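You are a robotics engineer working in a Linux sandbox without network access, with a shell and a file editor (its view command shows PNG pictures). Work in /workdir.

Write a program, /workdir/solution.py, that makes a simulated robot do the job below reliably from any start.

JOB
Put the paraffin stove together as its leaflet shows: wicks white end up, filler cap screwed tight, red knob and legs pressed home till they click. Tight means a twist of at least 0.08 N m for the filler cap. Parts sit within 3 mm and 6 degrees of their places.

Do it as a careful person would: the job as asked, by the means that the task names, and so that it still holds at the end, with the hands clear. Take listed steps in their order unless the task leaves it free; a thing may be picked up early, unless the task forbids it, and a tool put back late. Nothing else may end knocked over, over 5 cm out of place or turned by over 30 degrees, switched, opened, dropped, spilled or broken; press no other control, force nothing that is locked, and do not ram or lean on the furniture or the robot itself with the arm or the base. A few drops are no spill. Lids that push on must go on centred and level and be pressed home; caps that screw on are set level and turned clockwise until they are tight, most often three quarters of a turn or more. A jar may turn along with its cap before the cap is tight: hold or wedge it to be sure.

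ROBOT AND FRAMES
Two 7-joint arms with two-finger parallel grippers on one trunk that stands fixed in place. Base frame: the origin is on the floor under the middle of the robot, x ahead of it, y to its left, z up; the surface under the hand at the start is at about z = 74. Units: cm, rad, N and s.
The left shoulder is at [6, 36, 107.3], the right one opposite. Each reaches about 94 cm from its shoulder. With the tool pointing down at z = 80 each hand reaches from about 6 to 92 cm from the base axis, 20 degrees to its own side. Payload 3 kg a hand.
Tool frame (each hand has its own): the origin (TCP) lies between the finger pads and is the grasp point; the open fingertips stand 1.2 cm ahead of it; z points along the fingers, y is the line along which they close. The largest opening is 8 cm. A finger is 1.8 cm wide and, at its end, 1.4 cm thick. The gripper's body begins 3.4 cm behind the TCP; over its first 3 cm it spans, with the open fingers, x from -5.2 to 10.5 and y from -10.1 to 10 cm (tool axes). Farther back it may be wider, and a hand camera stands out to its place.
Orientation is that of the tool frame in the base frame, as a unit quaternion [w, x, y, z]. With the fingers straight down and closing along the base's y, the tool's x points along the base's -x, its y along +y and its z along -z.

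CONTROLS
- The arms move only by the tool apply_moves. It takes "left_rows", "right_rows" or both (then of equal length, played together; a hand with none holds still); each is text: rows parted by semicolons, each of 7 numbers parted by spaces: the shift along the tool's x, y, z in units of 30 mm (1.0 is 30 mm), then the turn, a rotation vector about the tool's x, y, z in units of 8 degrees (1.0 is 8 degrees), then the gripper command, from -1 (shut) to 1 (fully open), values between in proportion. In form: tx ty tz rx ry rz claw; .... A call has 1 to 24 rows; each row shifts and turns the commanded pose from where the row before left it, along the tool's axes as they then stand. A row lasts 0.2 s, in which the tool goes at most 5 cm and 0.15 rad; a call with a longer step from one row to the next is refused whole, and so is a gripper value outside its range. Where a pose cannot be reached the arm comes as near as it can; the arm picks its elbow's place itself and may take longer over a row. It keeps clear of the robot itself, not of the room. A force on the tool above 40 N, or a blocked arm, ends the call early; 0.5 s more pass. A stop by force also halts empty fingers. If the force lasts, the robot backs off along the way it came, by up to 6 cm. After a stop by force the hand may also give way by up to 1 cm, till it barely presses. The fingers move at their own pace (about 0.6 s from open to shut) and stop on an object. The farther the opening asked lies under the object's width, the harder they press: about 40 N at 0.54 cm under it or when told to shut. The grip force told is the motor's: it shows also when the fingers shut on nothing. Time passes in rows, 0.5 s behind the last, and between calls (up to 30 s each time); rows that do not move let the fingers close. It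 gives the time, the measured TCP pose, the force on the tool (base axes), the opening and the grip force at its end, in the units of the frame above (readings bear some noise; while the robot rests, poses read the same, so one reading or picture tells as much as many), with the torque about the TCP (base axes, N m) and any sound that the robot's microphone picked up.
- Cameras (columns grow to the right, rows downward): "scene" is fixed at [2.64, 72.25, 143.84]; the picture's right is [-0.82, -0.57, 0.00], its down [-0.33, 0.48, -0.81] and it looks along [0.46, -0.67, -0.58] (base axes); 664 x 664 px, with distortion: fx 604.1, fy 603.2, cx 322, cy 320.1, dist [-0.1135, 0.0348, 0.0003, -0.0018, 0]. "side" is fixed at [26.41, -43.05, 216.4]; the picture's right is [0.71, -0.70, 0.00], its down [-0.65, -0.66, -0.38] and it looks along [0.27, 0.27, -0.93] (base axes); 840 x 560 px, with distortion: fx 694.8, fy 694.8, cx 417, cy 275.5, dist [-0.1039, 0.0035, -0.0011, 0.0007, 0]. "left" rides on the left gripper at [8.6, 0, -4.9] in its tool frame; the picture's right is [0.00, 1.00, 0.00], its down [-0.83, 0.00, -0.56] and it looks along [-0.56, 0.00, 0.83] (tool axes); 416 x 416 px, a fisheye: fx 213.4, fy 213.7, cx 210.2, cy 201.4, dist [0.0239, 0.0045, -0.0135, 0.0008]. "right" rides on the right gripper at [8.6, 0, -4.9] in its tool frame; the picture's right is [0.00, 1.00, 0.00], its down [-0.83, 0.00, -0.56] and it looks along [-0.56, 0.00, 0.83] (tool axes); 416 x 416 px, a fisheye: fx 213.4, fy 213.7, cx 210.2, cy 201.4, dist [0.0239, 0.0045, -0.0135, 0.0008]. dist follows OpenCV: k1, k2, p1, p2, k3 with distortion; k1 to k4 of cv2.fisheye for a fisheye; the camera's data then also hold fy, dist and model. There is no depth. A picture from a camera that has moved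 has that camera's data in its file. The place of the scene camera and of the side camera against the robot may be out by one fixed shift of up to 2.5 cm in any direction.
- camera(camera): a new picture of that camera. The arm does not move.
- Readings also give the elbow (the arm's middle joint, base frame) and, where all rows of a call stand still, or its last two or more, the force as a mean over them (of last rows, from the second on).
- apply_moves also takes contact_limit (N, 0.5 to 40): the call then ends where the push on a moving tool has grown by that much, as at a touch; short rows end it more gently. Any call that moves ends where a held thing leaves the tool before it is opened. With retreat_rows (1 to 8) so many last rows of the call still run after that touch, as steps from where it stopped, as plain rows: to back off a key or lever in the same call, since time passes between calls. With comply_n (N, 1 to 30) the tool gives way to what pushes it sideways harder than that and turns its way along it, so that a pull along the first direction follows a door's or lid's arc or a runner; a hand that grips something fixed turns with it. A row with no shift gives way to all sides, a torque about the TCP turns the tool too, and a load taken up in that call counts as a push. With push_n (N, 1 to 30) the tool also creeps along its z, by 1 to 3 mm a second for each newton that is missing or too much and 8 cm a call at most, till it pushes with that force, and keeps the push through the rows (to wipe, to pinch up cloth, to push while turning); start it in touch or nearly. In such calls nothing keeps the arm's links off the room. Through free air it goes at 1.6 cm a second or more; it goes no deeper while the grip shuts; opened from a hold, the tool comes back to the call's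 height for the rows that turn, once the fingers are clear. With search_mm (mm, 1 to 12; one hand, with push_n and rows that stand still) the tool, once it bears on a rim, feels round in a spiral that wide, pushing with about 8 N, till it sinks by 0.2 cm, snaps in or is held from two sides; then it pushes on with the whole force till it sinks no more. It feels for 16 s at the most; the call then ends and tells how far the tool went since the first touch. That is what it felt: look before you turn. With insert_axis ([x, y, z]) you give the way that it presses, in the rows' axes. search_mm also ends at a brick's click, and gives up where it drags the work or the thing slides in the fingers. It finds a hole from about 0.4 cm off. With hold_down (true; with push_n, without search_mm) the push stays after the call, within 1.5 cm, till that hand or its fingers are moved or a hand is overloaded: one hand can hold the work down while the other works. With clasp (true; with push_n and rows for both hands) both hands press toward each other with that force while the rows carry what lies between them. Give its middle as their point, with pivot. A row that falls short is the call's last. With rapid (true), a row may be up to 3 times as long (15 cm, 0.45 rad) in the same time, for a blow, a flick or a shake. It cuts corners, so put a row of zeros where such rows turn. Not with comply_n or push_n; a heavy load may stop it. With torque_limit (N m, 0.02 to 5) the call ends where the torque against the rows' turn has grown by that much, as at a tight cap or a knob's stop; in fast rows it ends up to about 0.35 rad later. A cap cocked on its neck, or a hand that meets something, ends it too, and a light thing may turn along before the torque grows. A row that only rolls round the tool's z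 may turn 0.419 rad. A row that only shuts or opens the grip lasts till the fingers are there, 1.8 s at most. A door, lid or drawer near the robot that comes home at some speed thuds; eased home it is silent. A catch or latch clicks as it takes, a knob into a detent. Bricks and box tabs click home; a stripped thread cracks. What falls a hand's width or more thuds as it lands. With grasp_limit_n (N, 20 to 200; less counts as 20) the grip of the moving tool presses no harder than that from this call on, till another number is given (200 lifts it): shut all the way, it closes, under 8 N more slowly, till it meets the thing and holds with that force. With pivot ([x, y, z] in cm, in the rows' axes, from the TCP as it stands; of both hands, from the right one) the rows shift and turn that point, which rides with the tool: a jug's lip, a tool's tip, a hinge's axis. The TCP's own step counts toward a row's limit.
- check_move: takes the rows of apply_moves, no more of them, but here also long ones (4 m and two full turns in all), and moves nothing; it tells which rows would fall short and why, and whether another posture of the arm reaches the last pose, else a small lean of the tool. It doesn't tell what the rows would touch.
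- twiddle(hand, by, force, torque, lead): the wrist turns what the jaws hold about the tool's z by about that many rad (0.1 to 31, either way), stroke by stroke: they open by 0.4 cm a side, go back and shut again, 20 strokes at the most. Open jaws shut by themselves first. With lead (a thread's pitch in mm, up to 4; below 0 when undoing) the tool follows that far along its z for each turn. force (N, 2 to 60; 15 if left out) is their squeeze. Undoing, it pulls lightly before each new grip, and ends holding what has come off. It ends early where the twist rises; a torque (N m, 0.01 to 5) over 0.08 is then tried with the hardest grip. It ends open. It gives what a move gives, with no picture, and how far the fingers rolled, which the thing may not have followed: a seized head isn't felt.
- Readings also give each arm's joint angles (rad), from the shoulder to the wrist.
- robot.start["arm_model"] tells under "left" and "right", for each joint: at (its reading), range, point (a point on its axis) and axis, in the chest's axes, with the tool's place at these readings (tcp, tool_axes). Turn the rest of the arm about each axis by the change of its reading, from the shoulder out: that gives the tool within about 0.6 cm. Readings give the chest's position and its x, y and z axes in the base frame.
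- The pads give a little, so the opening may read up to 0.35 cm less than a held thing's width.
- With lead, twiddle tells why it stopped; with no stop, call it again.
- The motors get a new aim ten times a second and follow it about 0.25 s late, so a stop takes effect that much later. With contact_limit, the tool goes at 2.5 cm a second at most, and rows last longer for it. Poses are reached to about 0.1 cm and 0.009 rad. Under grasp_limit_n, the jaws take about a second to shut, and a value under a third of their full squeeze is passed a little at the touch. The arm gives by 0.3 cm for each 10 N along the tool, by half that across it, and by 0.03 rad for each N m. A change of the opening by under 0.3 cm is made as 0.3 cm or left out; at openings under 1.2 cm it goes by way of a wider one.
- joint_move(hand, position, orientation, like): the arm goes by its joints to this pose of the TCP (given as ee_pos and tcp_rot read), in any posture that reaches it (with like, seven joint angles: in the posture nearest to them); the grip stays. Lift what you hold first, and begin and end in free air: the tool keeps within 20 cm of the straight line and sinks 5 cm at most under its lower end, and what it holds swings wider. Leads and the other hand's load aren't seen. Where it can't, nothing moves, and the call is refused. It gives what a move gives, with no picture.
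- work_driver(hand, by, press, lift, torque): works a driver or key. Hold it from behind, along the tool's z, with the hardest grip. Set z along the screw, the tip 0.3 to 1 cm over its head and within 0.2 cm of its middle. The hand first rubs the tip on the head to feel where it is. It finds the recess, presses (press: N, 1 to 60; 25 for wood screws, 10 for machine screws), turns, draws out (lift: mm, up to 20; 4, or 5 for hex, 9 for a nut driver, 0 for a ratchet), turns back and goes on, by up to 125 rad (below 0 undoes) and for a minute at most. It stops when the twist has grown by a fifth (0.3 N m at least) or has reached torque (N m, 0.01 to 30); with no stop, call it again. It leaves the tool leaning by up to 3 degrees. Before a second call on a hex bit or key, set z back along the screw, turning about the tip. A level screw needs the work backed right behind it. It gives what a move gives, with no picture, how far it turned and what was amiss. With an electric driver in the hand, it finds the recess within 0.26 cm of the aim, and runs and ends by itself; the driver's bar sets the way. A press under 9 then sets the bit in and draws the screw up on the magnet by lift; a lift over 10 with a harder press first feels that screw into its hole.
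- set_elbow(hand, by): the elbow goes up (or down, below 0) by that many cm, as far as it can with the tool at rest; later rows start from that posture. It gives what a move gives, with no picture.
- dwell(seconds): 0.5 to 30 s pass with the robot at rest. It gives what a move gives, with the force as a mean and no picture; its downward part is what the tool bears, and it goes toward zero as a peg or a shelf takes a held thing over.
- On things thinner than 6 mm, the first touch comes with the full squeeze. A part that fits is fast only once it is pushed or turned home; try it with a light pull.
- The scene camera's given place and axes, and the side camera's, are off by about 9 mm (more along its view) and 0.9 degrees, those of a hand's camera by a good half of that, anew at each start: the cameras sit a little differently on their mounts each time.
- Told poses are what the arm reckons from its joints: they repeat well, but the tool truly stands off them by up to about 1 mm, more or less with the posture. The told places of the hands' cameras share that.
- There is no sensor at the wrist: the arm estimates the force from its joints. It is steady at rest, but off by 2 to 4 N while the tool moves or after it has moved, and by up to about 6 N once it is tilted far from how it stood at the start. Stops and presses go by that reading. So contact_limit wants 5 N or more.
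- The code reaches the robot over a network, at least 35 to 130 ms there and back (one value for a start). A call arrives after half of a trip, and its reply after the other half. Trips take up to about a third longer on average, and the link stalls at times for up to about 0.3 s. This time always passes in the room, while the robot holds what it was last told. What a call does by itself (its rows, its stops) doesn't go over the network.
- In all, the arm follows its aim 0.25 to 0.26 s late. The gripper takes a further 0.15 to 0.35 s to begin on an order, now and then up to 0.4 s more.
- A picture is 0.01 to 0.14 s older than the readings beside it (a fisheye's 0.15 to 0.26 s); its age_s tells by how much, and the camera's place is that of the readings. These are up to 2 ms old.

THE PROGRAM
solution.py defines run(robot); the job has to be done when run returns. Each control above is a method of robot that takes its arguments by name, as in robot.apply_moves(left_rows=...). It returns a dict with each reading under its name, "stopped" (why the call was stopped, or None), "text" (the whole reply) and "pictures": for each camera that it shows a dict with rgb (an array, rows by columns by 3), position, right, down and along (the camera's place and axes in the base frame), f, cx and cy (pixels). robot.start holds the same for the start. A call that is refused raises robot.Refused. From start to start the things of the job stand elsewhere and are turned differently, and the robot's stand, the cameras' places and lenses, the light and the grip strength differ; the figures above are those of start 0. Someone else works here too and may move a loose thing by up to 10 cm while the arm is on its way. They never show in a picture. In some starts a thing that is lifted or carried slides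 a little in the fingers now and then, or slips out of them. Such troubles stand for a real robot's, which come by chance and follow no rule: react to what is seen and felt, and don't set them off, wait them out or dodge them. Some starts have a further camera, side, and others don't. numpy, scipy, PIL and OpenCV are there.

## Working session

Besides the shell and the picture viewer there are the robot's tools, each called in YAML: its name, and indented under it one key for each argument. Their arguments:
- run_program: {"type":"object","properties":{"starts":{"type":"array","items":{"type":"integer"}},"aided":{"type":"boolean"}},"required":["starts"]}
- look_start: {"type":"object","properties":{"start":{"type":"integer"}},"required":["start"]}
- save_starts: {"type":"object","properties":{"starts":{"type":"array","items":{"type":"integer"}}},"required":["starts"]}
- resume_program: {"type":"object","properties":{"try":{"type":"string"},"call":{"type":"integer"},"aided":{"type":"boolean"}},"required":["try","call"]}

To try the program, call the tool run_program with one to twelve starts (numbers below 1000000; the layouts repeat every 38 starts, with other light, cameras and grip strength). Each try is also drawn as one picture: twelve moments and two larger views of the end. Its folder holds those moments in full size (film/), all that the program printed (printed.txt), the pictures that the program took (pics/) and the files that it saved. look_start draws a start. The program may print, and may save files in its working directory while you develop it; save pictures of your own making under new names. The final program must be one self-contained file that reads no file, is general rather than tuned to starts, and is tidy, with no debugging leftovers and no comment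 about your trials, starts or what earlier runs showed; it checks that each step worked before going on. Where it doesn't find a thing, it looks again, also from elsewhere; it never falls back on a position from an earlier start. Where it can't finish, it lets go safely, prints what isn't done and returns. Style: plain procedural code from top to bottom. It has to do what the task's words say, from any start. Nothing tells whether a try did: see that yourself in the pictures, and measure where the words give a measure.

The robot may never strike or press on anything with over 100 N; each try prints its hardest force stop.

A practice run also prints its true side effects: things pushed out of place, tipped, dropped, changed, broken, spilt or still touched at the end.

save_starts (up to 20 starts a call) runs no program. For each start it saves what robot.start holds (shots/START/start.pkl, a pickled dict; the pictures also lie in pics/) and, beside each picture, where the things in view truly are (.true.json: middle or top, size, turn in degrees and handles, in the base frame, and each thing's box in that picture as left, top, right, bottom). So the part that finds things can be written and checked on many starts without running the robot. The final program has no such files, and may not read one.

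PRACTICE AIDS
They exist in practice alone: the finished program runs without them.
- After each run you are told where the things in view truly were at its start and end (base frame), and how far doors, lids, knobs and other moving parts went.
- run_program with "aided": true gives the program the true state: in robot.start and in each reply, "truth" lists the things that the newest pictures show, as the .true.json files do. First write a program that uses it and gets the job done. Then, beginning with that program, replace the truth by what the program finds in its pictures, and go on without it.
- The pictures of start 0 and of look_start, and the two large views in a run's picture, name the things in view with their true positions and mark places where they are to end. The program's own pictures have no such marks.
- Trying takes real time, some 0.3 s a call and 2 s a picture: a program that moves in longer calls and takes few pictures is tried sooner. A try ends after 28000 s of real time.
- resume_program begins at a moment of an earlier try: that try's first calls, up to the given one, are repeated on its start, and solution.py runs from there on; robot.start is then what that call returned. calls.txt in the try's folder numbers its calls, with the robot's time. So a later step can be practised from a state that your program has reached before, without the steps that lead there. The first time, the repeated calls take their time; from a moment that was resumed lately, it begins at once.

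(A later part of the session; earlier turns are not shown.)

```bash
cd /workdir; cat src/h_plan.py; cat src/i_look.py
```

```text
# ---------------------------------------------------------------- choosing a grip
# A grip is the tool's pose in the frame of the part; the tool may lean about the line along which the fingers close.

def grip_of(beside, height, lean, back, roll=0.0):
    R = DOWN @ turn([0.0, lean, 0.0]) @ spun(roll)
    return vec(*beside, height) - back * R[:, 2], R


def shallowness(name, height, lying):
    """A cost for grips that take in less of a part than the best one does, or in which a lying leg would sag."""
    short = abs(height - (7.0 if lying and name == 'leg' else PARTS[name]['grips'][0]))
    return short + 4.0 * short ** 2 * (name in SQUAT)


def grips_for(name, source, target):
    """The ways to hold a part, as (cost, beside, height, lean, back, roll), the cheapest first."""
    part = PARTS[name]
    lying = [tilt_of(pose) > 1.0 for pose in (source, target)]
    heights, backs = part['grips'], (0.0, 0.25, 0.5, 0.8) if any(lying) or name in SQUAT else (0.0,)
    if any(lying) and name in RACKED:
        heights, backs = part['level_grips'], (0.0, 0.5, 0.9, 1.1, 1.2, 1.3, 1.4, 1.5, 1.6, 1.68)
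    besides = [(0, 0), (0.45, 0), (-0.45, 0)] if name in SQUAT + RACKED and not any(lying) else part.get('beside', [(0, 0)])
    if all(lying):
        shifts = [0.0] + [-1.3, 1.0] * (name in RACKED) + [-3.3, 2.8, -5.2, 4.2] * (name == 'leg')
        heights = [part['height'] / 2 + shift for shift in shifts]
        leans = [(2.0 * abs(lean), math.pi / 2 + lean) for lean in [0.0, -0.3, 0.3, -0.6, 0.6] + [-0.9, 0.9] * (name == 'leg')]
    elif any(lying):
        leans = [(0.0, lean) for lean in (0.8, 0.95, 1.1, 1.3)] + [(0.0, 0.6)] * lying[1]
    else:
        leans = [(2.0 * lean, lean) for lean in (0.0, 0.15, 0.3, 0.5)]
        leans += [(2.0 * lean + 3.0 * (name not in RACKED), lean) for lean in (0.7, 0.9) if name not in SQUAT]
    aside = [0.0, 0.5, 0.5] if name in SQUAT else [0.0, 5.0, 5.0] if name in RACKED else [0.0, 0.1, 0.2, 0.3]
    grips = {(cost + extra + shallowness(name, height + back, any(lying)), beside, height, sign * lean, back, 0.0)
             for cost, lean in leans for sign in (-1, 1) for height in heights
             for extra, beside in zip(aside, besides) for back in backs if (back - 1.2) * abs(math.tan(lean)) <= 0.5}
    if all(lying) and part['height'] < 6.0:
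        grips |= {(2.0 + back / 2 + abs(y), (0, y), heights[0], math.pi / 2, back, math.pi / 2) for y in (0.0, -0.5, 0.5)
                  for back in (0.4, 0.8, 0.9, 1.0, 1.1, 1.2, 1.3, 1.6, 1.9) if back < 0.85 + part['radius']}
    if all(lying) and name == 'wick':
        grips |= {(2.0 + cost + back / 2 + 2.0 * abs(roll), (0, 0), heights[0], lean, back, roll) for cost, lean in leans
                  for back in (0.9, 1.1, 1.2) for roll in (-0.65, -0.35, 0.35, 0.65)}
    return sorted(grips)


def pose_cost(hand, pose, gap, solids, own):
    """How awkward a pose is; the fingers, open by gap, have to get there from above past the part's own solids."""
    if pose[1][2, 2] > -0.22 or abs(pose[1][2, 1]) > 0.65 or not 21.5 < stretch(hand, pose) < 71.3:
        return math.inf
    twist = abs(yaw_and_lean(hand, pose)[0] - easy_yaw(hand, pose[0]))
    if twist > 2.5 or bend(hand, pose) < -0.3:
        return math.inf
    tips = distances(placed(raised(pose, 0.35), fingers(gap)), solids).min() if gap else 1.0
    lowest = distances(placed(pose, fingers(gap)), solids).min() if tips < 0.6 else 0.2
    inside = placed(pose, corners((-0.8, 0.8), np.linspace(-0.5, 0.5, 9) * (gap or 0.0), (0.9,)))
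    if lowest < 0.03 or gap and ((distances(inside, solids) < 0.03) & (distances(inside, own) > 0.05)).any():
        return math.inf
    if gap and distances(np.vstack([placed(raised(pose, 0.7 * k), fingers(gap)) for k in range(1, 5)]), own).min() < 0.15:
        return math.inf
    body, near_part = body_room(hand, pose, solids), body_room(hand, pose, own)
    if body < 0.4 or near_part < 0.25:
        return math.inf
    from_trunk = pose[0][0] - 20.7 * pose[1][0, 2]
    strain = (0.25 * max(0.0, abs(stretch(hand, pose) - 46.5) - 20.5) + 2.0 * max(0.0, 0.4 - bend(hand, pose))
              + 0.1 * twist ** 2 + 0.4 * angle(-UP, pose[1][:, 2]) + 0.3 * max(0.0, 27.0 - from_trunk))
    return (strain + 3.0 * max(0.0, 0.6 - tips) + 1.5 * max(0.0, 1.5 - body) + max(0.0, 0.8 - near_part)
            + 15.0 * max(0.0, 0.15 - lowest))


def tried_before(pose):
    """A cost for poses like those that have led to trouble with this part."""
    return sum(max(0.0, 1.5 - 2.0 * norm(turn_of(R.T @ pose[1]))) for p, R in state['tried'] if norm(p - pose[0]) < 2.0)


def ways_to_hold(hand, name, pose, grip, gap, solids, sweeps=(0.0,)):
    """The three best turns of a grip about the part's axis, as (cost, pose of the tool)."""
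    own = np.array(solids_of(name, pose))
    spins = (np.arange(3) + 0.5) * THIRD if name == 'pan support' else np.arange(36) * math.pi / 18
    if name == 'pan support' and grip[0][0] < 0:
        spins = spins + math.pi
    ways = []
    for spin in spins:
        poses = [compose((pose[0], pose[1] @ spun(spin - sweep)), grip) for sweep in sweeps]
        ways.append((max(pose_cost(hand, each, gap, solids, own) for each in poses) + tried_before(poses[0]), poses[0]))
    return sorted((way for way in ways if way[0] < math.inf), key=lambda way: way[0])[:3]


def width_in(name, turned=DOWN):
    """How wide a part is between the fingers, with the tool turned so in the part's frame; it may be held by its ends."""
    return PARTS[name]['height' if abs(turned[2, 1]) > 0.7 else 'width']


def open_gap(name, turned=DOWN):
    askew = abs(turned[2, 1]) * (abs(turned[2, 1]) < 0.7)
    return min(8.0, width_in(name, turned) + 2.5 * askew + (1.7 if name in SQUAT + RACKED else 3.0))


def ways_home(hand, name, home, grip, solids):
    """The walls of the sleeves leave no more room between them than the fingers take."""
    return ways_to_hold(hand, name, home, grip, None if 'wall' in PARTS[name] else PARTS[name]['width'] + 1.0, solids)


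def ways_down(hand, name, target, beside, height, lean, back, roll, solids):
    """The ways to set a part down; fingers that closed on it askew have turned it square.

    A squat part may be let go a little short of its resting pose, since it tips the rest of the way.
    """
    lying, roll = tilt_of(target) > 1.0, roll * (roll > 1.0)
    plumb = math.copysign(lying * math.pi / 2, lean)
    for left in (0.0, 0.15, 0.3) + (0.45, 0.62) * (not lying) if name in SQUAT else (0.0,):
        grip = grip_of(beside, height, lean + np.clip(plumb - lean, -left, left), back, roll)
        rest = raised(target, PARTS[name]['radius'] * math.sin(left))
        ways = ways_to_hold(hand, name, rest, grip, width_in(name, grip[1]) + 1.0, solids)
        if ways or left >= abs(plumb - lean):
            return [(cost + 2.0 * left, pose) for cost, pose in ways]
    return []


def plans(name, source, target, final, known=None):
    """Ways to take a part from one pose to another, as (cost, hand, grip, pick pose, put pose), the best first.

    known keeps the ways of picking it up from one call to the next.
    """
    solids, found, known = room(source), [], {} if known is None else known
    if tilt_of(source) > 2.4:
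        source, target = flipped(name, source), flipped(name, target)
    for cost, *hold in grips_for(name, source, target):
        grip = grip_of(*hold)
        if len(found) > 12 and cost > min(plan[0] for plan in found):
            break
        for hand in SIDE:
            if (hand, *hold) not in known:
                known[(hand, *hold)] = ways_to_hold(hand, name, source, grip, open_gap(name, grip[1]), solids)
            picks = known[(hand, *hold)]
            if picks:
                puts = ways_home(hand, name, target, grip, solids) if final else ways_down(hand, name, target, *hold, solids)
                found += [(cost + a + b + 0.01 * norm(pick[0] - shoulder(hand)), hand, grip, pick, put)
                          for a, pick in picks for b, put in puts]
    return sorted(found, key=lambda plan: plan[0])


def way_home(hand, item):
    """The tool's pose for the seat, with the part held as it is."""
    name, inside = state['held']
    grip = inverse(inside)
    if name == 'pan support':
        grip = compose((0 * UP, spun(-bearing(grip[0]))), grip)
    for _, put in ways_home(hand, name, home_of(item), grip, room()):
        if in_reach(hand, [raised(put, PARTS[name]['hover']), put]):
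            return put
    raise Trouble('the %s cannot reach its place as it is held' % name)


def hover_over(name, source, pick):
    """The pose over the grip at which the fingers are clear of the part."""
    top = placed(source, hull_of(name))[:, 2].max()
    return raised(pick, top + 2.0 - placed(pick, fingers(open_gap(name, source[1].T @ pick[1])))[:, 2].min())


def get_ready(hand, pose):
    """Brings both arms to where the reach to a pose can be checked."""
    if norm((pose[0] - shoulder(OTHER[hand]))[:2]) < 32.0:
        state['held high'].add(OTHER[hand])
    use(hand)
    if is_aloft(tool(hand)) and norm(tool(hand)[0] - aloft(hand, pose)[0]) > 5.0:
        go(hand, aloft(hand, pose))


def workable(name, source, found, hover):
    """The first of the plans whose whole way the arm can go."""
    for plan in found[:40]:
        _, hand, grip, pick, put = plan
        over, load = hover_over(name, source, pick), placed(inverse(grip), hull_of(name))
        way = route(hand, pick, raised(put, hover), np.vstack([fingers(width_in(name, grip[1])), load]), room(source))
        get_ready(hand, pick)
        if in_reach(hand, [raised(over, max(0.0, CRUISE + 3.0 - over[0][2])), pick, *way[1::2], put]):
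            return plan
    return None


def free_spots(name, source):
    """Free places on the board that both hands can get at, the best first."""
    part = PARTS[name]
    size = part['radius'] if name in SQUAT or tilt_of(source) < 1.0 else math.hypot(part['radius'], part['height'] / 2)
    size = min(size, 2.5) if name in RACKED else size
    xs, ys = (np.arange(size + 2.0 - half, half - size - 2.0, 1.5) for half in BOARD_HALF)
    points = placed(state['board'], corners(xs, ys, (1.0,)))
    space = distances(points, room(source)[2:]) - size
    far = np.max([np.linalg.norm(points - shoulder(hand), axis=1) for hand in SIDE], 0)
    scores = np.minimum(space, 6.0) - 0.3 * np.maximum(far, 70.0) - 0.02 * np.linalg.norm(points - source[0], axis=1)
    spots = []
    for k in np.argsort(-scores):
        if space[k] > 1.2 and len(spots) < 16 and all(norm(points[k] - spot) > 6.0 for spot in spots):
            spots.append(points[k])
    return [at_height(spot, BOARD) for spot in spots]


def lies_free(name, pose, solids):
    hull = placed(pose, hull_of(name))
    return distances(hull, solids[2:]).min() > 1.0 and max(past_edge(point)[0] for point in hull) < -1.0


def leads_on(item, target, spots):
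    """Tells whether a part that rests at the target can be taken to the stove or, if squat and lying, stood up."""
    name, known = item[0], {}
    if name in SQUAT and tilt_of(target) > 1.0:
        return any(plans(name, target, (spot, EYE), False, known) for spot in spots[:4])
    return any(plan[0] < 9.0 for plan in plans(name, target, home_of(item), True))


def lies_open(name, pose, solids):
    """Tells whether a lying part is easy to take from straight above."""
    grip = grip_of((0, 0), PARTS[name]['height'] / 2, math.pi / 2, max(0.0, 1.45 - PARTS[name]['radius']))
    return any(cost < 1.5 for hand in SIDE for cost, _ in ways_to_hold(hand, name, pose, grip, open_gap(name), solids))


def plan_rest(item, source):
    """A plan that sets the part down on the board, on its way to the stove or at least in the open, and its pose there."""
    name, spots, solids, known = item[0], free_spots(item[0], source), room(source), {}
    standing = [[(spot, EYE)] for spot in spots]
    lying = [[lying_pose(name, spot, k * math.pi / 6) for k in range(12)] for spot in spots]
    lying = [[pose for pose in poses if lies_free(name, pose, solids)] for poses in lying]
    if tilt_of(source) > 2.4:
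        choices = lying + [[flipped(name, (spot, EYE))] for spot in spots if norm(spot - source[0]) > 8.0]
    elif tilt_of(source) > 1.0 or name in RACKED:
        choices = standing * (name in SQUAT) + lying
    else:
        choices = standing
    passed = []
    for targets in choices:
        options = [(plans(name, source, target, False, known), target) for target in targets]
        for found, target in sorted((option for option in options if option[0]), key=lambda option: option[0][0][0]):
            plan = (tilt_of(source) > 2.4 or leads_on(item, target, spots)) and workable(name, source, found, 3.0)
            if plan:
                return [(plan, target)]
            passed += [(found, target)] * (tilt_of(target) > 1.0 and norm(target[0] - source[0]) > 8.0)
    for found, target in passed:
        plan = lies_open(name, target, solids) and workable(name, source, found, 3.0)
        if plan:
            return [(plan, target)]
    return []


def can_take(name, pose, solids):
    grips = [grip_of(*hold) for _, *hold in grips_for(name, pose, pose)]
    return any(ways_to_hold(hand, name, pose, grip, open_gap(name, grip[1]), solids)
               for grip in grips[:40] + [grip for grip in grips if abs(grip[1][2, 1]) > 0.1] for hand in SIDE)


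def slides(name, source, solids):
    """The straight, free ways to where a part could be gripped, with its poses there; a lying one slides along its axis."""
    middle, heading, lying = middle_of(name, source), bearing(source[1][:, 2]), 0.6 < tilt_of(source) < 2.4
    found = []
    for way in [flat(heading + a) for a in np.arange(0.0, 6.2, math.pi if lying else math.pi / 6)]:
        places = []
        for length in np.arange(2.0, 17.0, 1.5):
            point = middle + way * length
            target = lying_pose(name, point, heading) if lying else (source[0] + way * length, source[1])
            if (past_edge(point)[0] > max(-1.0, past_edge(middle)[0]) or len(places) == 3
                    or distances(placed(raised(target, 0.3), hull_of(name)), solids).min() < -0.15):
                break
            places += [(way * length, target)] * can_take(name, target, solids)
        found += [(3.0 / (k + 1) + 0.1 * norm(place[0]), *place) for k, place in enumerate(places)]
    return sorted(found, key=lambda slide: slide[0])


def presses(name, source, way, solids):
    """The poses in which the shut fingers can press on a part and draw it along, as (cost, hand, pose), the best first."""
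    part, own, found = PARTS[name], np.array(solids_of(name, source)), []
    touches = [(0.0, 0.6), (0.15, 0.5), (0.3, -0.9), (0.6, -0.9)]
    touches += [(-lean, -x) for lean, x in touches] + [(0.0, 0.0)]
    rise = part['radius'] if 0.6 < tilt_of(source) < 2.4 else part['height'] / 2
    for shift in [shift for shift in (0.0, -2.2, 2.2, -4.4, 4.4) if abs(shift) < 0.36 * part['height']]:
        top = middle_of(name, source) + source[1][:, 2] * shift + UP * rise
        for hand, yaw, (lean, x) in itertools.product(SIDE, np.arange(24) * math.pi / 12, touches):
            R = upright(yaw) @ turn([0.0, lean, 0.0])
            poses = [(top - R @ [x, 0.0, 1.2] + way * share, R) for share in np.linspace(0.0, 1.0, 5)]
            if distances(np.vstack([placed(pose, fingers(0.0)) for pose in poses]), solids).min() > 0.3:
                cost = max(pose_cost(hand, pose, 0.0, solids, own) for pose in poses) + tried_before(poses[0])
                cost += abs(lean) + 0.2 * abs(x) + 0.05 * abs(shift) + 0.5 * (hand != nearer_hand(top))
                found.append((cost, hand, poses[0]))
    return sorted((entry for entry in found if entry[0] < math.inf), key=lambda entry: entry[0])


def plan_slide(name, source):
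    """A way to draw a part clear of what keeps the hand from it, as (hand, pose of the tool, way, the part's new pose)."""
    solids = room(source)
    for _, way, target in slides(name, source, solids) if name in RACKED + SQUAT or 'lying' in PARTS[name] else ():
        for _, hand, pose in presses(name, source, way, solids)[:8]:
            end = pose[0] + way, pose[1]
            get_ready(hand, end)
            if in_reach(hand, [raised(pose, 15.0), pose, end, raised(end, 15.0)]):
                return hand, pose, way, target
    raise Trouble('there is no way to take the %s' % name)


# ---------------------------------------------------------------- looking round

def eye_pose(eye, yaw, lean):
    R = upright(yaw) @ turn([0.0, lean, 0.0])
    return eye - R @ LENS, R


def look_over(hand, middle, round_):
    """Pictures of one side of the table; every round takes them from other places."""
    shift = 5.0 * flat(2.4 * round_) * (round_ > 0)
    views = [(-16, 16, 0.0), (-12, 42, 0.0), (2, 54, -1.1), (6, 28, 0.0), (-4, 16, 0.9)]
    return [view(hand, eye_pose(vec(middle[0] + x, middle[1] + y * SIDE[hand], 106.0) + shift, yaw * SIDE[hand], 0.3))
            for x, y, yaw in views]


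def fit_tank(shots, mount=False):
    """Finds the tank anew, wherever it stands and however it is turned; tells whether it was seen."""
    middle, slack = tank_middle(shots), [2, 2, 0.02, 1e-3, 1e-3, 0.1]
    screens = [(at_height(middle, foot[2]), *rest) for foot, *rest in screens_but(None)[1:]] if state['done'] else []
    rough = fit(shots, tank_outline, (at_height(middle, BOARD), EYE), slack, (16, 12, 8, 6, 4, 3), screens, mount=mount)[0]
    pose, quality = fit(shots, tank_outline, turn_tank(shots, rough[0], screens), slack, (8, 6, 4, 3, 2, 2, 2), screens, mount=mount)
    note('tank', pose[0], round(bearing(pose[1][:, 0]), 3), round(quality, 2))
    if quality > 0.4:
        state['tank'] = pose
    return quality > 0.4


def calibrate(hand, middle):
    """Looks at the tank from five sides, to learn where it stands and how the camera sits on the hand."""
    side = SIDE[hand]
    views = [(0.0, 6, 13, 0.0), (-1.2 * side, 5, 9, 0.0), (0.0, 0, 9, 0.4), (side, 5, 9, 0.0), (0.0, 3, 7, 0.0)]
    for round_ in range(4):
        state['mount'][hand] = np.zeros(6)
        shots = [view(hand, view_pose(at_height(middle, BOARD + 7.0), yaw + 0.15 * round_, ahead, above, (0.0, lean)))
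                 for yaw, ahead, above, lean in views]
        if (fit_tank(shots, mount=True) and norm((state['tank'][0] - middle)[:2]) < 5.0
                and all(fit([shot], tank_outline, state['tank'], [1e-3] * 6, (2,))[1] > 0.45 for shot in shots)):
            state['balance'][hand] = white_balance(shots, state['tank'][0])
            return
        middle = tank_middle(shots + look_over(hand, middle, round_))
    raise Trouble('the tank was not found')


def take_stock(shots, name, middle, reach, doubt=1.0):
    """Replaces what is known of the parts of one kind round a middle by what the pictures show."""
    others = [pose for pose in state['loose'][name] if (np.abs(middle_of(name, pose) - middle)[:2] > reach).any()]
    found = candidates(shots, name, middle, reach)
    note('stock', name, *['%s t%.2f q%.2f s%.2f;' % (pose[0].round(2).tolist(), tilt_of(pose), q, s) for pose, q, s in found[max(0, missing(name) - 1):missing(name) + 1]])
    seen = [pose for pose, quality, _ in found if quality > doubt * PARTS[name]['sure']
            and all(norm(pose[0] - other[0]) > 2.0 for other in others)][:missing(name)]
    state['loose'][name] = (seen + others)[:missing(name)]
    for pose in seen if name in RACKED else ():
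        holes = [hole for kind, hole in state['racks'] if kind == name]
        is_new = len(holes) < len(PARTS[name]['places']) and all(norm((pose[0] - hole)[:2]) > 2.0 for hole in holes)
        if is_new and tilt_of(pose) < 0.1 and past_edge(pose[0])[0] < -1.0:
            state['racks'].append((name, at_height(pose[0], BOARD)))
    return seen


def survey():
    """Looks over the whole table; a part that it does not show is still looked for where it was."""
    shots = look_over('right', state['tank'][0], state['surveys']) + look_over('left', state['tank'][0], state['surveys'])
    state['surveys'] += 1
    if not refit_tank(shots):
        fit_tank(shots)
    if 'board' not in state:
        state['board'] = find_board(shots)
        state['leaflet'] = find_leaflet(shots)
    for name in filter(missing, PARTS):
        before = state['loose'][name]
        seen = take_stock(shots, name, state['board'][0], np.add(BOARD_HALF, 17.0), 0.9 if name in RACKED else 0.55)
        unseen = [pose for pose in before if all(norm(pose[0] - other[0]) > 2.0 for other in seen)]
        state['loose'][name] = (seen + unseen)[:missing(name)]


def round_tank(hand, middle, distance, round_):
    """Pictures of the tank from three sides."""
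    yaws = easy_yaw(hand, middle) + 0.2 * round_ + vec(-1.9, 0.0, 1.9)
    return [view(hand, eye_pose(at_height(middle, 101.0) - distance * flat(yaw), yaw, 0.0)) for yaw in yaws]


def fallen_on_stove(shots, name):
    """The pose and quality of the likeliest part of one kind that lies on the stove or leans against it."""
    part, middle, solids = PARTS[name], state['tank'][0], room(*state['loose'][name])
    points = grid(middle, [12.0 + part['height']] * 2)
    cloud = cloud_of(shots, name, points, on_table(points), BOARD + 11.0 + part['height'], solids)
    groups = rods_in(cloud, part['radius'], part['rod']) if name in RACKED else lumps_in(cloud, part['radius'], part['height'])
    found = [(None, 0.0)]
    for guesses in groups:
        pose, quality = surest(fit_part(shots, name, guess, FREE, (12, 8, 6, 4, 3, 2, 2)) for guess in guesses)
        hull = placed(pose, hull_of(name))
        note('NOTE on stove', name, len(cloud), middle_of(name, pose), round(math.degrees(tilt_of(pose))), round(quality, 2), round(distances(hull, solids).min(), 2), round(distances(middle_of(name, pose)[None], solids)[0], 2))
        if (distances(middle_of(name, pose)[None], solids)[0] > 0.4 * part['radius'] and distances(hull, solids).min() < 1.0
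                and np.linalg.norm((hull - middle)[:, :2], axis=1).min() < 12.5):
            found.append((pose, quality))
    return surest(found)


def search_stove(name):
    """Looks all round the stove for a part that has fallen on it."""
    middle = state['tank'][0]
    shots = [shot for round_ in (-3, 0, 3) for shot in round_tank(nearer_hand(middle), middle, 15.0, round_)]
    refit_tank(shots)
    pose, quality = fallen_on_stove(shots, name)
    if quality > PARTS[name]['sure']:
        others = [other for other in state['loose'][name] if norm(middle_of(name, other) - middle_of(name, pose)) > 3.0]
        state['loose'][name] = ([pose] + others)[:missing(name)]


def end_roughness(shot, name, pose, z):
    """How uneven an end of a part looks, apart from even shading, and how squarely the camera sees it."""
    disc = np.vstack([circle(UP * z, share * PARTS[name]['radius'], 16)[0] for share in (0.1, 0.3, 0.5, 0.7)])
    pixels = np.array([project(shot, placed(pose, disc + UP * slide)) for slide in (-0.15, 0.0, 0.15)])
    light = np.log(sample(shot['rgb'], pixels).sum(-1) + 20.0).T
    slopes = np.column_stack([disc[:, :2], np.ones(len(disc))])
    rest = light - slopes @ np.linalg.lstsq(slopes, light, rcond=None)[0]
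    square = unit(camera(shot)[0] - placed(pose, disc).mean(0)) @ pose[1][:, 2] * (1 if z else -1)
    return float(rest.std(0).min()), max(0.0, square - 0.2) * (sample(shot['clear'], pixels[1]).min() > 0.9)


def closed_end_up(hand, name, pose):
    """A lying part's pose with z towards its closed end, which is plain where the open one is not."""
    middle, axis, height = middle_of(name, pose), pose[1][:, 2], PARTS[name]['height']
    vote = 0.0
    for sign in (-1, 1):
        yaw = easy_yaw(hand, middle) + np.clip(wrap(bearing(-sign * axis) - easy_yaw(hand, middle)), -2.4, 2.4)
        shot = view(hand, view_pose(middle + sign * axis * height / 2, yaw, 0.0, 4.0))
        for z in (0.0, height):
            roughness, weight = end_roughness(shot, name, pose, z)
            note('end', sign, z, round(roughness, 3), round(weight, 2))
            vote += weight * math.log(roughness / 0.07 + 0.1) * (-1 if z else 1)
    return pose if vote > 0 else flipped(name, pose)


def look_closely(name, pose):
    """Looks at a part from three sides; returns its pose if it is there."""
    middle = middle_of(name, pose)
    hand = nearer_hand(middle)
    top = at_height(middle, placed(pose, hull_of(name))[:, 2].max())
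    shots = [view(hand, view_pose(top, easy_yaw(hand, middle) + yaw, 1.0, 6.0 + 0.6 * PARTS[name]['radius']))
             for yaw in (-1.7, 0.0, 1.7)]
    seen = take_stock(shots, name, middle, (12.0, 12.0))
    near = [k for k, other in enumerate(seen) if norm((middle_of(name, other) - middle)[:2]) < 2.5]
    if not near:
        return None
    pose = seen[near[0]]
    pose = flipped(name, pose) if tilt_of(pose) > 2.4 and name in SQUAT else pose
    if tilt_of(pose) > 1.0 and name not in RACKED:
        p, R = closed_end_up(hand, name, pose)
        fits = [fit_part(shots, name, (p + slide * R[:, 2], R), LEVEL) for slide in (0.0, -0.6, 0.6)]
        pose = surest(fits)[0]
    elif name in SQUAT and min(end_roughness(shot, name, pose, PARTS[name]['height'])[0] for shot in shots) > 0.09:
        note('NOTE upside down', [end_roughness(shot, name, pose, PARTS[name]['height'])[0] for shot in shots])
        pose = flipped(name, pose)
    state['loose'][name][near[0]] = pose
    return pose


def locate(name, attempt):
    """The pose of the part to take next: one that leans or is on the stove comes first, one that lies elsewhere last."""
    for _ in range(6):
        known = sorted(state['loose'][name], key=lambda pose: (
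            not is_on_stove(pose), 2 * (tilt_of(pose) > 1.0) - has_fallen(name, pose), round(norm(pose[0] - state['tank'][0]))))
        if not known:
            survey()
            continue
        pose = known[attempt // 3 % len(known)]
        if name not in RACKED or attempt or has_fallen(name, pose):
            pose = look_closely(name, pose)
        if pose:
            return pose
    raise Trouble('no %s was found' % name)
```

```bash
cd /workdir; cat src/a_head.py src/g_room.py
```

```text
"""Puts the wick stove together in the order of its leaflet. Lengths are in cm, angles in rad."""
import itertools
import math

import cv2
import numpy as np
from scipy.ndimage import map_coordinates
from scipy.spatial.transform import Rotation

UP = np.array([0.0, 0.0, 1.0])
EYE = np.eye(3)
DOWN = np.diag([-1.0, 1.0, -1.0])
SIDE = {'left': 1.0, 'right': -1.0}
OTHER = {'left': 'right', 'right': 'left'}
TABLE, BOARD = 74.0, 75.2
BOARD_HALF = (16.45, 42.9)
CRUISE, ALOFT = 88.5, 120.0
LENS = np.array([8.6, 0.0, -4.9])
FAR = 1e3
CELL = 0.3
STROKE = math.pi / 3
THIRD = 2 * math.pi / 3
WOOD = np.array([0.40, 0.35, 0.25])

# Places on the tank: radius, bearing in degrees and height above its foot.
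MIDDLE = (0.0, 0.0, 0.0)
NECK = (10.2, -40.0, 6.4)
SPINDLE = (10.2, -140.0, 6.8)
TUBES = [(3.9, 22.5 + 45.0 * k, 7.8) for k in range(8)]
SOCKETS = [(9.2, 30.0 + 120.0 * k, 7.2) for k in range(3)]

# Weights of red, green and blue. Wood comes to about zero in 'red' and 'brass'; grey and white are below zero in 'brass'.
TINTS = {'light': np.array([1.0, 1.0, 1.0]), 'green': np.array([-3.0, 3.0, 0.0]), 'red': np.array([3.0, -6.0, 3.0]),
         'brass': np.array([0.0, 3.0, -4.2]), 'blue': np.array([0.0, 0.0, 3.0])}

state = {}


class Trouble(Exception):
    """A step went wrong and has to be begun again."""


# Pictures that show nothing of use can also leave a search or a fit without data.
MISHAPS = (Trouble, ValueError, IndexError)


# ---------------------------------------------------------------- geometry

def vec(*values):
    return np.array(values, float)


def norm(v):
    return float(np.linalg.norm(v))


def unit(v):
    return np.asarray(v, float) / (norm(v) + 1e-12)


def turn(w):
    return Rotation.from_rotvec(w).as_matrix()


def turn_of(R):
    return Rotation.from_matrix(R).as_rotvec()


def swing(a, b):
    """The shortest rotation that takes direction a to direction b."""
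    axis = np.cross(a, b)
    if norm(axis) < 1e-9:
        axis = np.cross(a, [0.6, 0.8, 0.0])
    return turn(unit(axis) * angle(a, b))


def angle(a, b):
    return math.acos(np.clip(unit(a) @ unit(b), -1.0, 1.0))


def wrap(a):
    return (a + math.pi) % (2 * math.pi) - math.pi


def flat(a):
    return vec(math.cos(a), math.sin(a), 0.0)


def bearing(v):
    return math.atan2(v[1], v[0])


def at_height(p, z):
    return vec(p[0], p[1], z)


def spun(a):
    return np.array([[math.cos(a), -math.sin(a), 0.0], [math.sin(a), math.cos(a), 0.0], [0.0, 0.0, 1.0]])


def upright(yaw):
    """Fingers straight down, the camera looking along the given bearing."""
    return spun(yaw) @ DOWN


def compose(outer, inner):
    return outer[0] + outer[1] @ inner[0], outer[1] @ inner[1]


def inverse(pose):
    return -pose[1].T @ pose[0], pose[1].T


def raised(pose, by):
    return pose[0] + UP * by, pose[1]


def pointing(axis):
    """A frame with z along the axis and y level."""
    return spun(bearing(axis)) @ turn([0.0, angle(UP, axis), 0.0])


def polar(place):
    return place[0] * flat(math.radians(place[1])) + UP * place[2]


def on_tank(place):
    p, R = state['tank']
    return p + R @ polar(place)


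# ---------------------------------------------------------------- room to move
# A solid is a row of numbers: its foot, its axes, its length, its inner and outer radius and its two half widths.

def solid(pose, length, outer=FAR, inner=-FAR, half=(FAR, FAR)):
    return np.r_[pose[0], pose[1].ravel(), length, inner, outer, half]


def solids_of(name, pose):
    part = PARTS[name]
    if name != 'pan support':
        return [solid(pose, part['height'], part['radius'], part['radius'] - part.get('wall', FAR))]
    pieces = [solid(pose, 1.75, part['radius'], part['radius'] - part['wall'])]
    for k in range(3):
        fin = (k + 0.5) * THIRD
        pieces.append(solid(compose(pose, (9.2 * flat(k * THIRD), EYE)), 1.2, 1.1))
        pieces.append(solid(compose(pose, (6.7 * flat(fin), spun(fin))), part['height'], half=(3.7, 0.2)))
    return pieces


def room(*without):
    """Everything that is known to stand on the table, apart from the loose parts at the given poses."""
    solids = [solid((UP * (TABLE - 30), EYE), 30.0)]
    if 'board' in state:
        solids.append(solid(raised(state['board'], -5.0), 5.0, half=BOARD_HALF))
        solids.append(solid(compose(state['leaflet'], (0 * UP, turn([0, 0.56, 0]))), 31.0, half=(1.0, 22.0)))
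    if 'tank' in state:
        solids += [solid(state['tank'], height, radius) for radius, height in ((12.0, 5.2), (7.8, 7.0), (2.35, 7.7))]
        for places, radius in ((TUBES, 0.8), (SOCKETS, 1.0), ([NECK], 1.1), ([SPINDLE], 0.5)):
            solids += [solid((at_height(on_tank(place), BOARD), EYE), place[2], radius) for place in places]
    for name, point in state['racks']:
        solids.append(solid((point, state['board'][1]), PARTS[name]['rack'][2], half=PARTS[name]['rack'][:2]))
    for item in state['done']:
        solids += solids_of(item[0], home_of(item))
    for name, poses in state['loose'].items():
        solids += [piece for pose in poses if all(pose is not other for other in without) for piece in solids_of(name, pose)]
    return np.array(solids)


def distances(points, solids):
    """How far each point is from the nearest solid."""
    return each_distance(points, solids).min(0)


def each_distance(points, solids):
    u, v, h = np.moveaxis((points - solids[:, None, :3]) @ solids[:, 3:12].reshape(-1, 3, 3), -1, 0)
    length, inner, outer, a, b = solids[:, 12:].T[..., None]
    r = np.hypot(u, v)
    return np.maximum.reduce([inner - r, r - outer, np.abs(u) - a, np.abs(v) - b, -h, h - length])


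def block(*bounds):
    """Points on a box's faces, so close together that no leg fits between them."""
    points = corners(*[np.linspace(low, high, math.ceil((high - low) / 1.3) + 1) for low, high in bounds])
    return points[np.isclose(points[:, :, None], bounds).any((1, 2))]


FINGER = np.array([[x, share * np.interp(z, [-2.3, -0.5], [2.7, 1.4]), z] for x in (-0.9, 0.0, 0.9)
                   for share in (0.0, 0.5, 1.0) for z in (1.2, 0.6, 0.0, -0.5, -1.1, -1.7, -2.3, -2.9)])
BODY = np.vstack([block((-2, 2), (-10.3, 10.3), (-11.1, -3.4)), block((-3.2, 3.2), (-5, 5), (-11.1, -6)),
                  block((-5.25, -3), (-1.6, 1.6), (-8.1, -4.2)), block((7.2, 11), (-1.9, 1.9), (-8.2, -4.6)),
                  block((3.2, 7.1), (-1.3, 1.3), (-9.2, -6.6))])
BALLS = np.array([[0, 0, -12, 4.9], [0, 0, -16, 4.9], [0, 0, -21, 5.5], [0, 6.5, -13, 3.0], [0, -6.5, -13, 3.0]])


def fingers(gap):
    return np.vstack([(FINGER + [0, gap / 2, 0]) * [1, side, 1] for side in (-1, 1)])


def placed(pose, points):
    return pose[0] + points @ pose[1].T


def body_room(hand, pose, solids):
    """The least distance of the hand's body and the wrist from the solids."""
    balls = np.vstack([placed(pose, BALLS[:, :3]), wrist(hand, pose)])
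    least = (distances(balls, solids) - [*BALLS[:, 3], 7.0]).min()
    near = each_distance(placed(pose, BODY[::16]), solids).min(1) < 7.5
    return min(least, distances(placed(pose, BODY), solids[near]).min() if near.any() else 3.0)


def hull_of(name):
    """Points on a part's rims and sides, in its own frame."""
    radius, height = PARTS[name]['radius'], PARTS[name]['height']
    return np.vstack([circle(UP * z, radius, 6 + int(2 * radius))[0] for z in np.linspace(0, height, 4)])


def carried(hand):
    """The fingers and what they hold, as points in the tool's frame."""
    points = fingers(max(state['jaws'][hand], float(read(hand, 'opening'))))
    return np.vstack([points, placed(state['held'][1], hull_of(state['held'][0]))]) if state['held'] else points


def route(hand, start, end, points, solids):
    """The corners of a way up, across and down that keeps clear of the solids."""
    def is_clear(pose):
        below = placed(pose, np.vstack([points, BODY]))[:, 2].min() < CRUISE
        return not below and distances(placed(pose, points), solids).min() > 2.7 and body_room(hand, pose, solids) > 2.0

    for z in np.arange(CRUISE + 1.5, 125.0, 1.5):
        first, last = (raised(pose, max(0.0, z - pose[0][2])) for pose in (start, end))
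        if all(is_clear(pose) for pose in [first] + between(hand, first, last, 2.5, 0.25)):
            break
    return [first, first, last, last, end]


def glide(hand, pose):
    """Goes over everything that is known; on the way down it stops at anything that is not."""
    way = route(hand, tool(hand), pose, carried(hand), room())
    move(hand, *way[:-1], step=3.0 if state['held'] else 4.5)
    if way[-2][0][2] > pose[0][2] + 0.01:
        lower(hand, pose, 1.5, 16)


def is_aloft(pose):
    return pose[0][2] > ALOFT - 1.0


def aloft(hand, pose):
    """A pose high in free air, on the way from the shoulder to the given one."""
    p = at_height(shoulder(hand) + 45.0 * flat(bearing(pose[0] - shoulder(hand))), ALOFT)
    return pose if is_aloft(pose) else (p, upright(yaw_and_lean(hand, pose)[0]))


def wound_up(hand):
    return abs(read(hand, 'joint angles')[2]) > 1.1


def unwind(hand, pose):
    """Goes by the joints to a pose aloft and ends with the elbow upright."""
    way, yaw = bearing(pose[0] - shoulder(hand)), yaw_and_lean(hand, pose)[0]
    call('joint_move', hand=hand, position=list(pose[0]), orientation=list(np.roll(Rotation.from_matrix(pose[1]).as_quat(), 1)),
         like=[-SIDE[hand] * way, -0.2, 0.0, 2.1, 0.0, 1.4, SIDE[hand] * (yaw - way)])
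    note('unwind', read(hand, 'joint angles'), tool(hand)[0], state['held'] and state['held'][0], state['reading']['stopped'])
    if state['reading']['stopped']:
        raise Trouble(state['reading']['stopped'])


def go(hand, pose):
    """Goes to a pose; long ways are made by the joints, since straight ones wind the arm up."""
    if is_aloft(pose) or is_aloft(tool(hand)) or wound_up(hand):
        if not is_aloft(tool(hand)):
            glide(hand, aloft(hand, tool(hand)))
        try_to(unwind, hand, aloft(hand, pose))
    if misses(hand, pose) > 0.15:
        glide(hand, pose)


def park(hand):
    """Brings the hand well away from the work, or high up if the other one needs the room before its shoulder."""
    x, y, z = (33.0, 30.0, 150.0) if hand in state['held high'] else (32.0, 56.0, ALOFT + 2.0)
    rest = vec(x, y * SIDE[hand], z), DOWN
    if misses(hand, rest) > 3.0:
        go(hand, rest)


def use(hand):
    """Takes the other hand out of the way and makes this one ready."""
    park(OTHER[hand])
    state['hand'] = hand
    if wound_up(hand):
        go(hand, aloft(hand, tool(hand)))


def nearer_hand(point):
    return min(SIDE, key=lambda hand: norm(point - shoulder(hand)))


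def view(hand, pose):
    """Takes a picture from the pose, or from the nearest one that is free and in reach."""
    solids = room()
    for _ in range(60):
        inward = unit(at_height(shoulder(hand) - pose[0], 0.0))
        if not 23.0 < stretch(hand, pose) < 69.0:
            pose = pose[0] + inward * np.sign(stretch(hand, pose) - 46.0), pose[1]
        elif min(distances(placed(pose, carried(hand)), solids).min(), body_room(hand, pose, solids)) < 2.5:
            pose = raised(pose, 1.0)
    use(hand)
    go(hand, pose)
    return look(hand)
```

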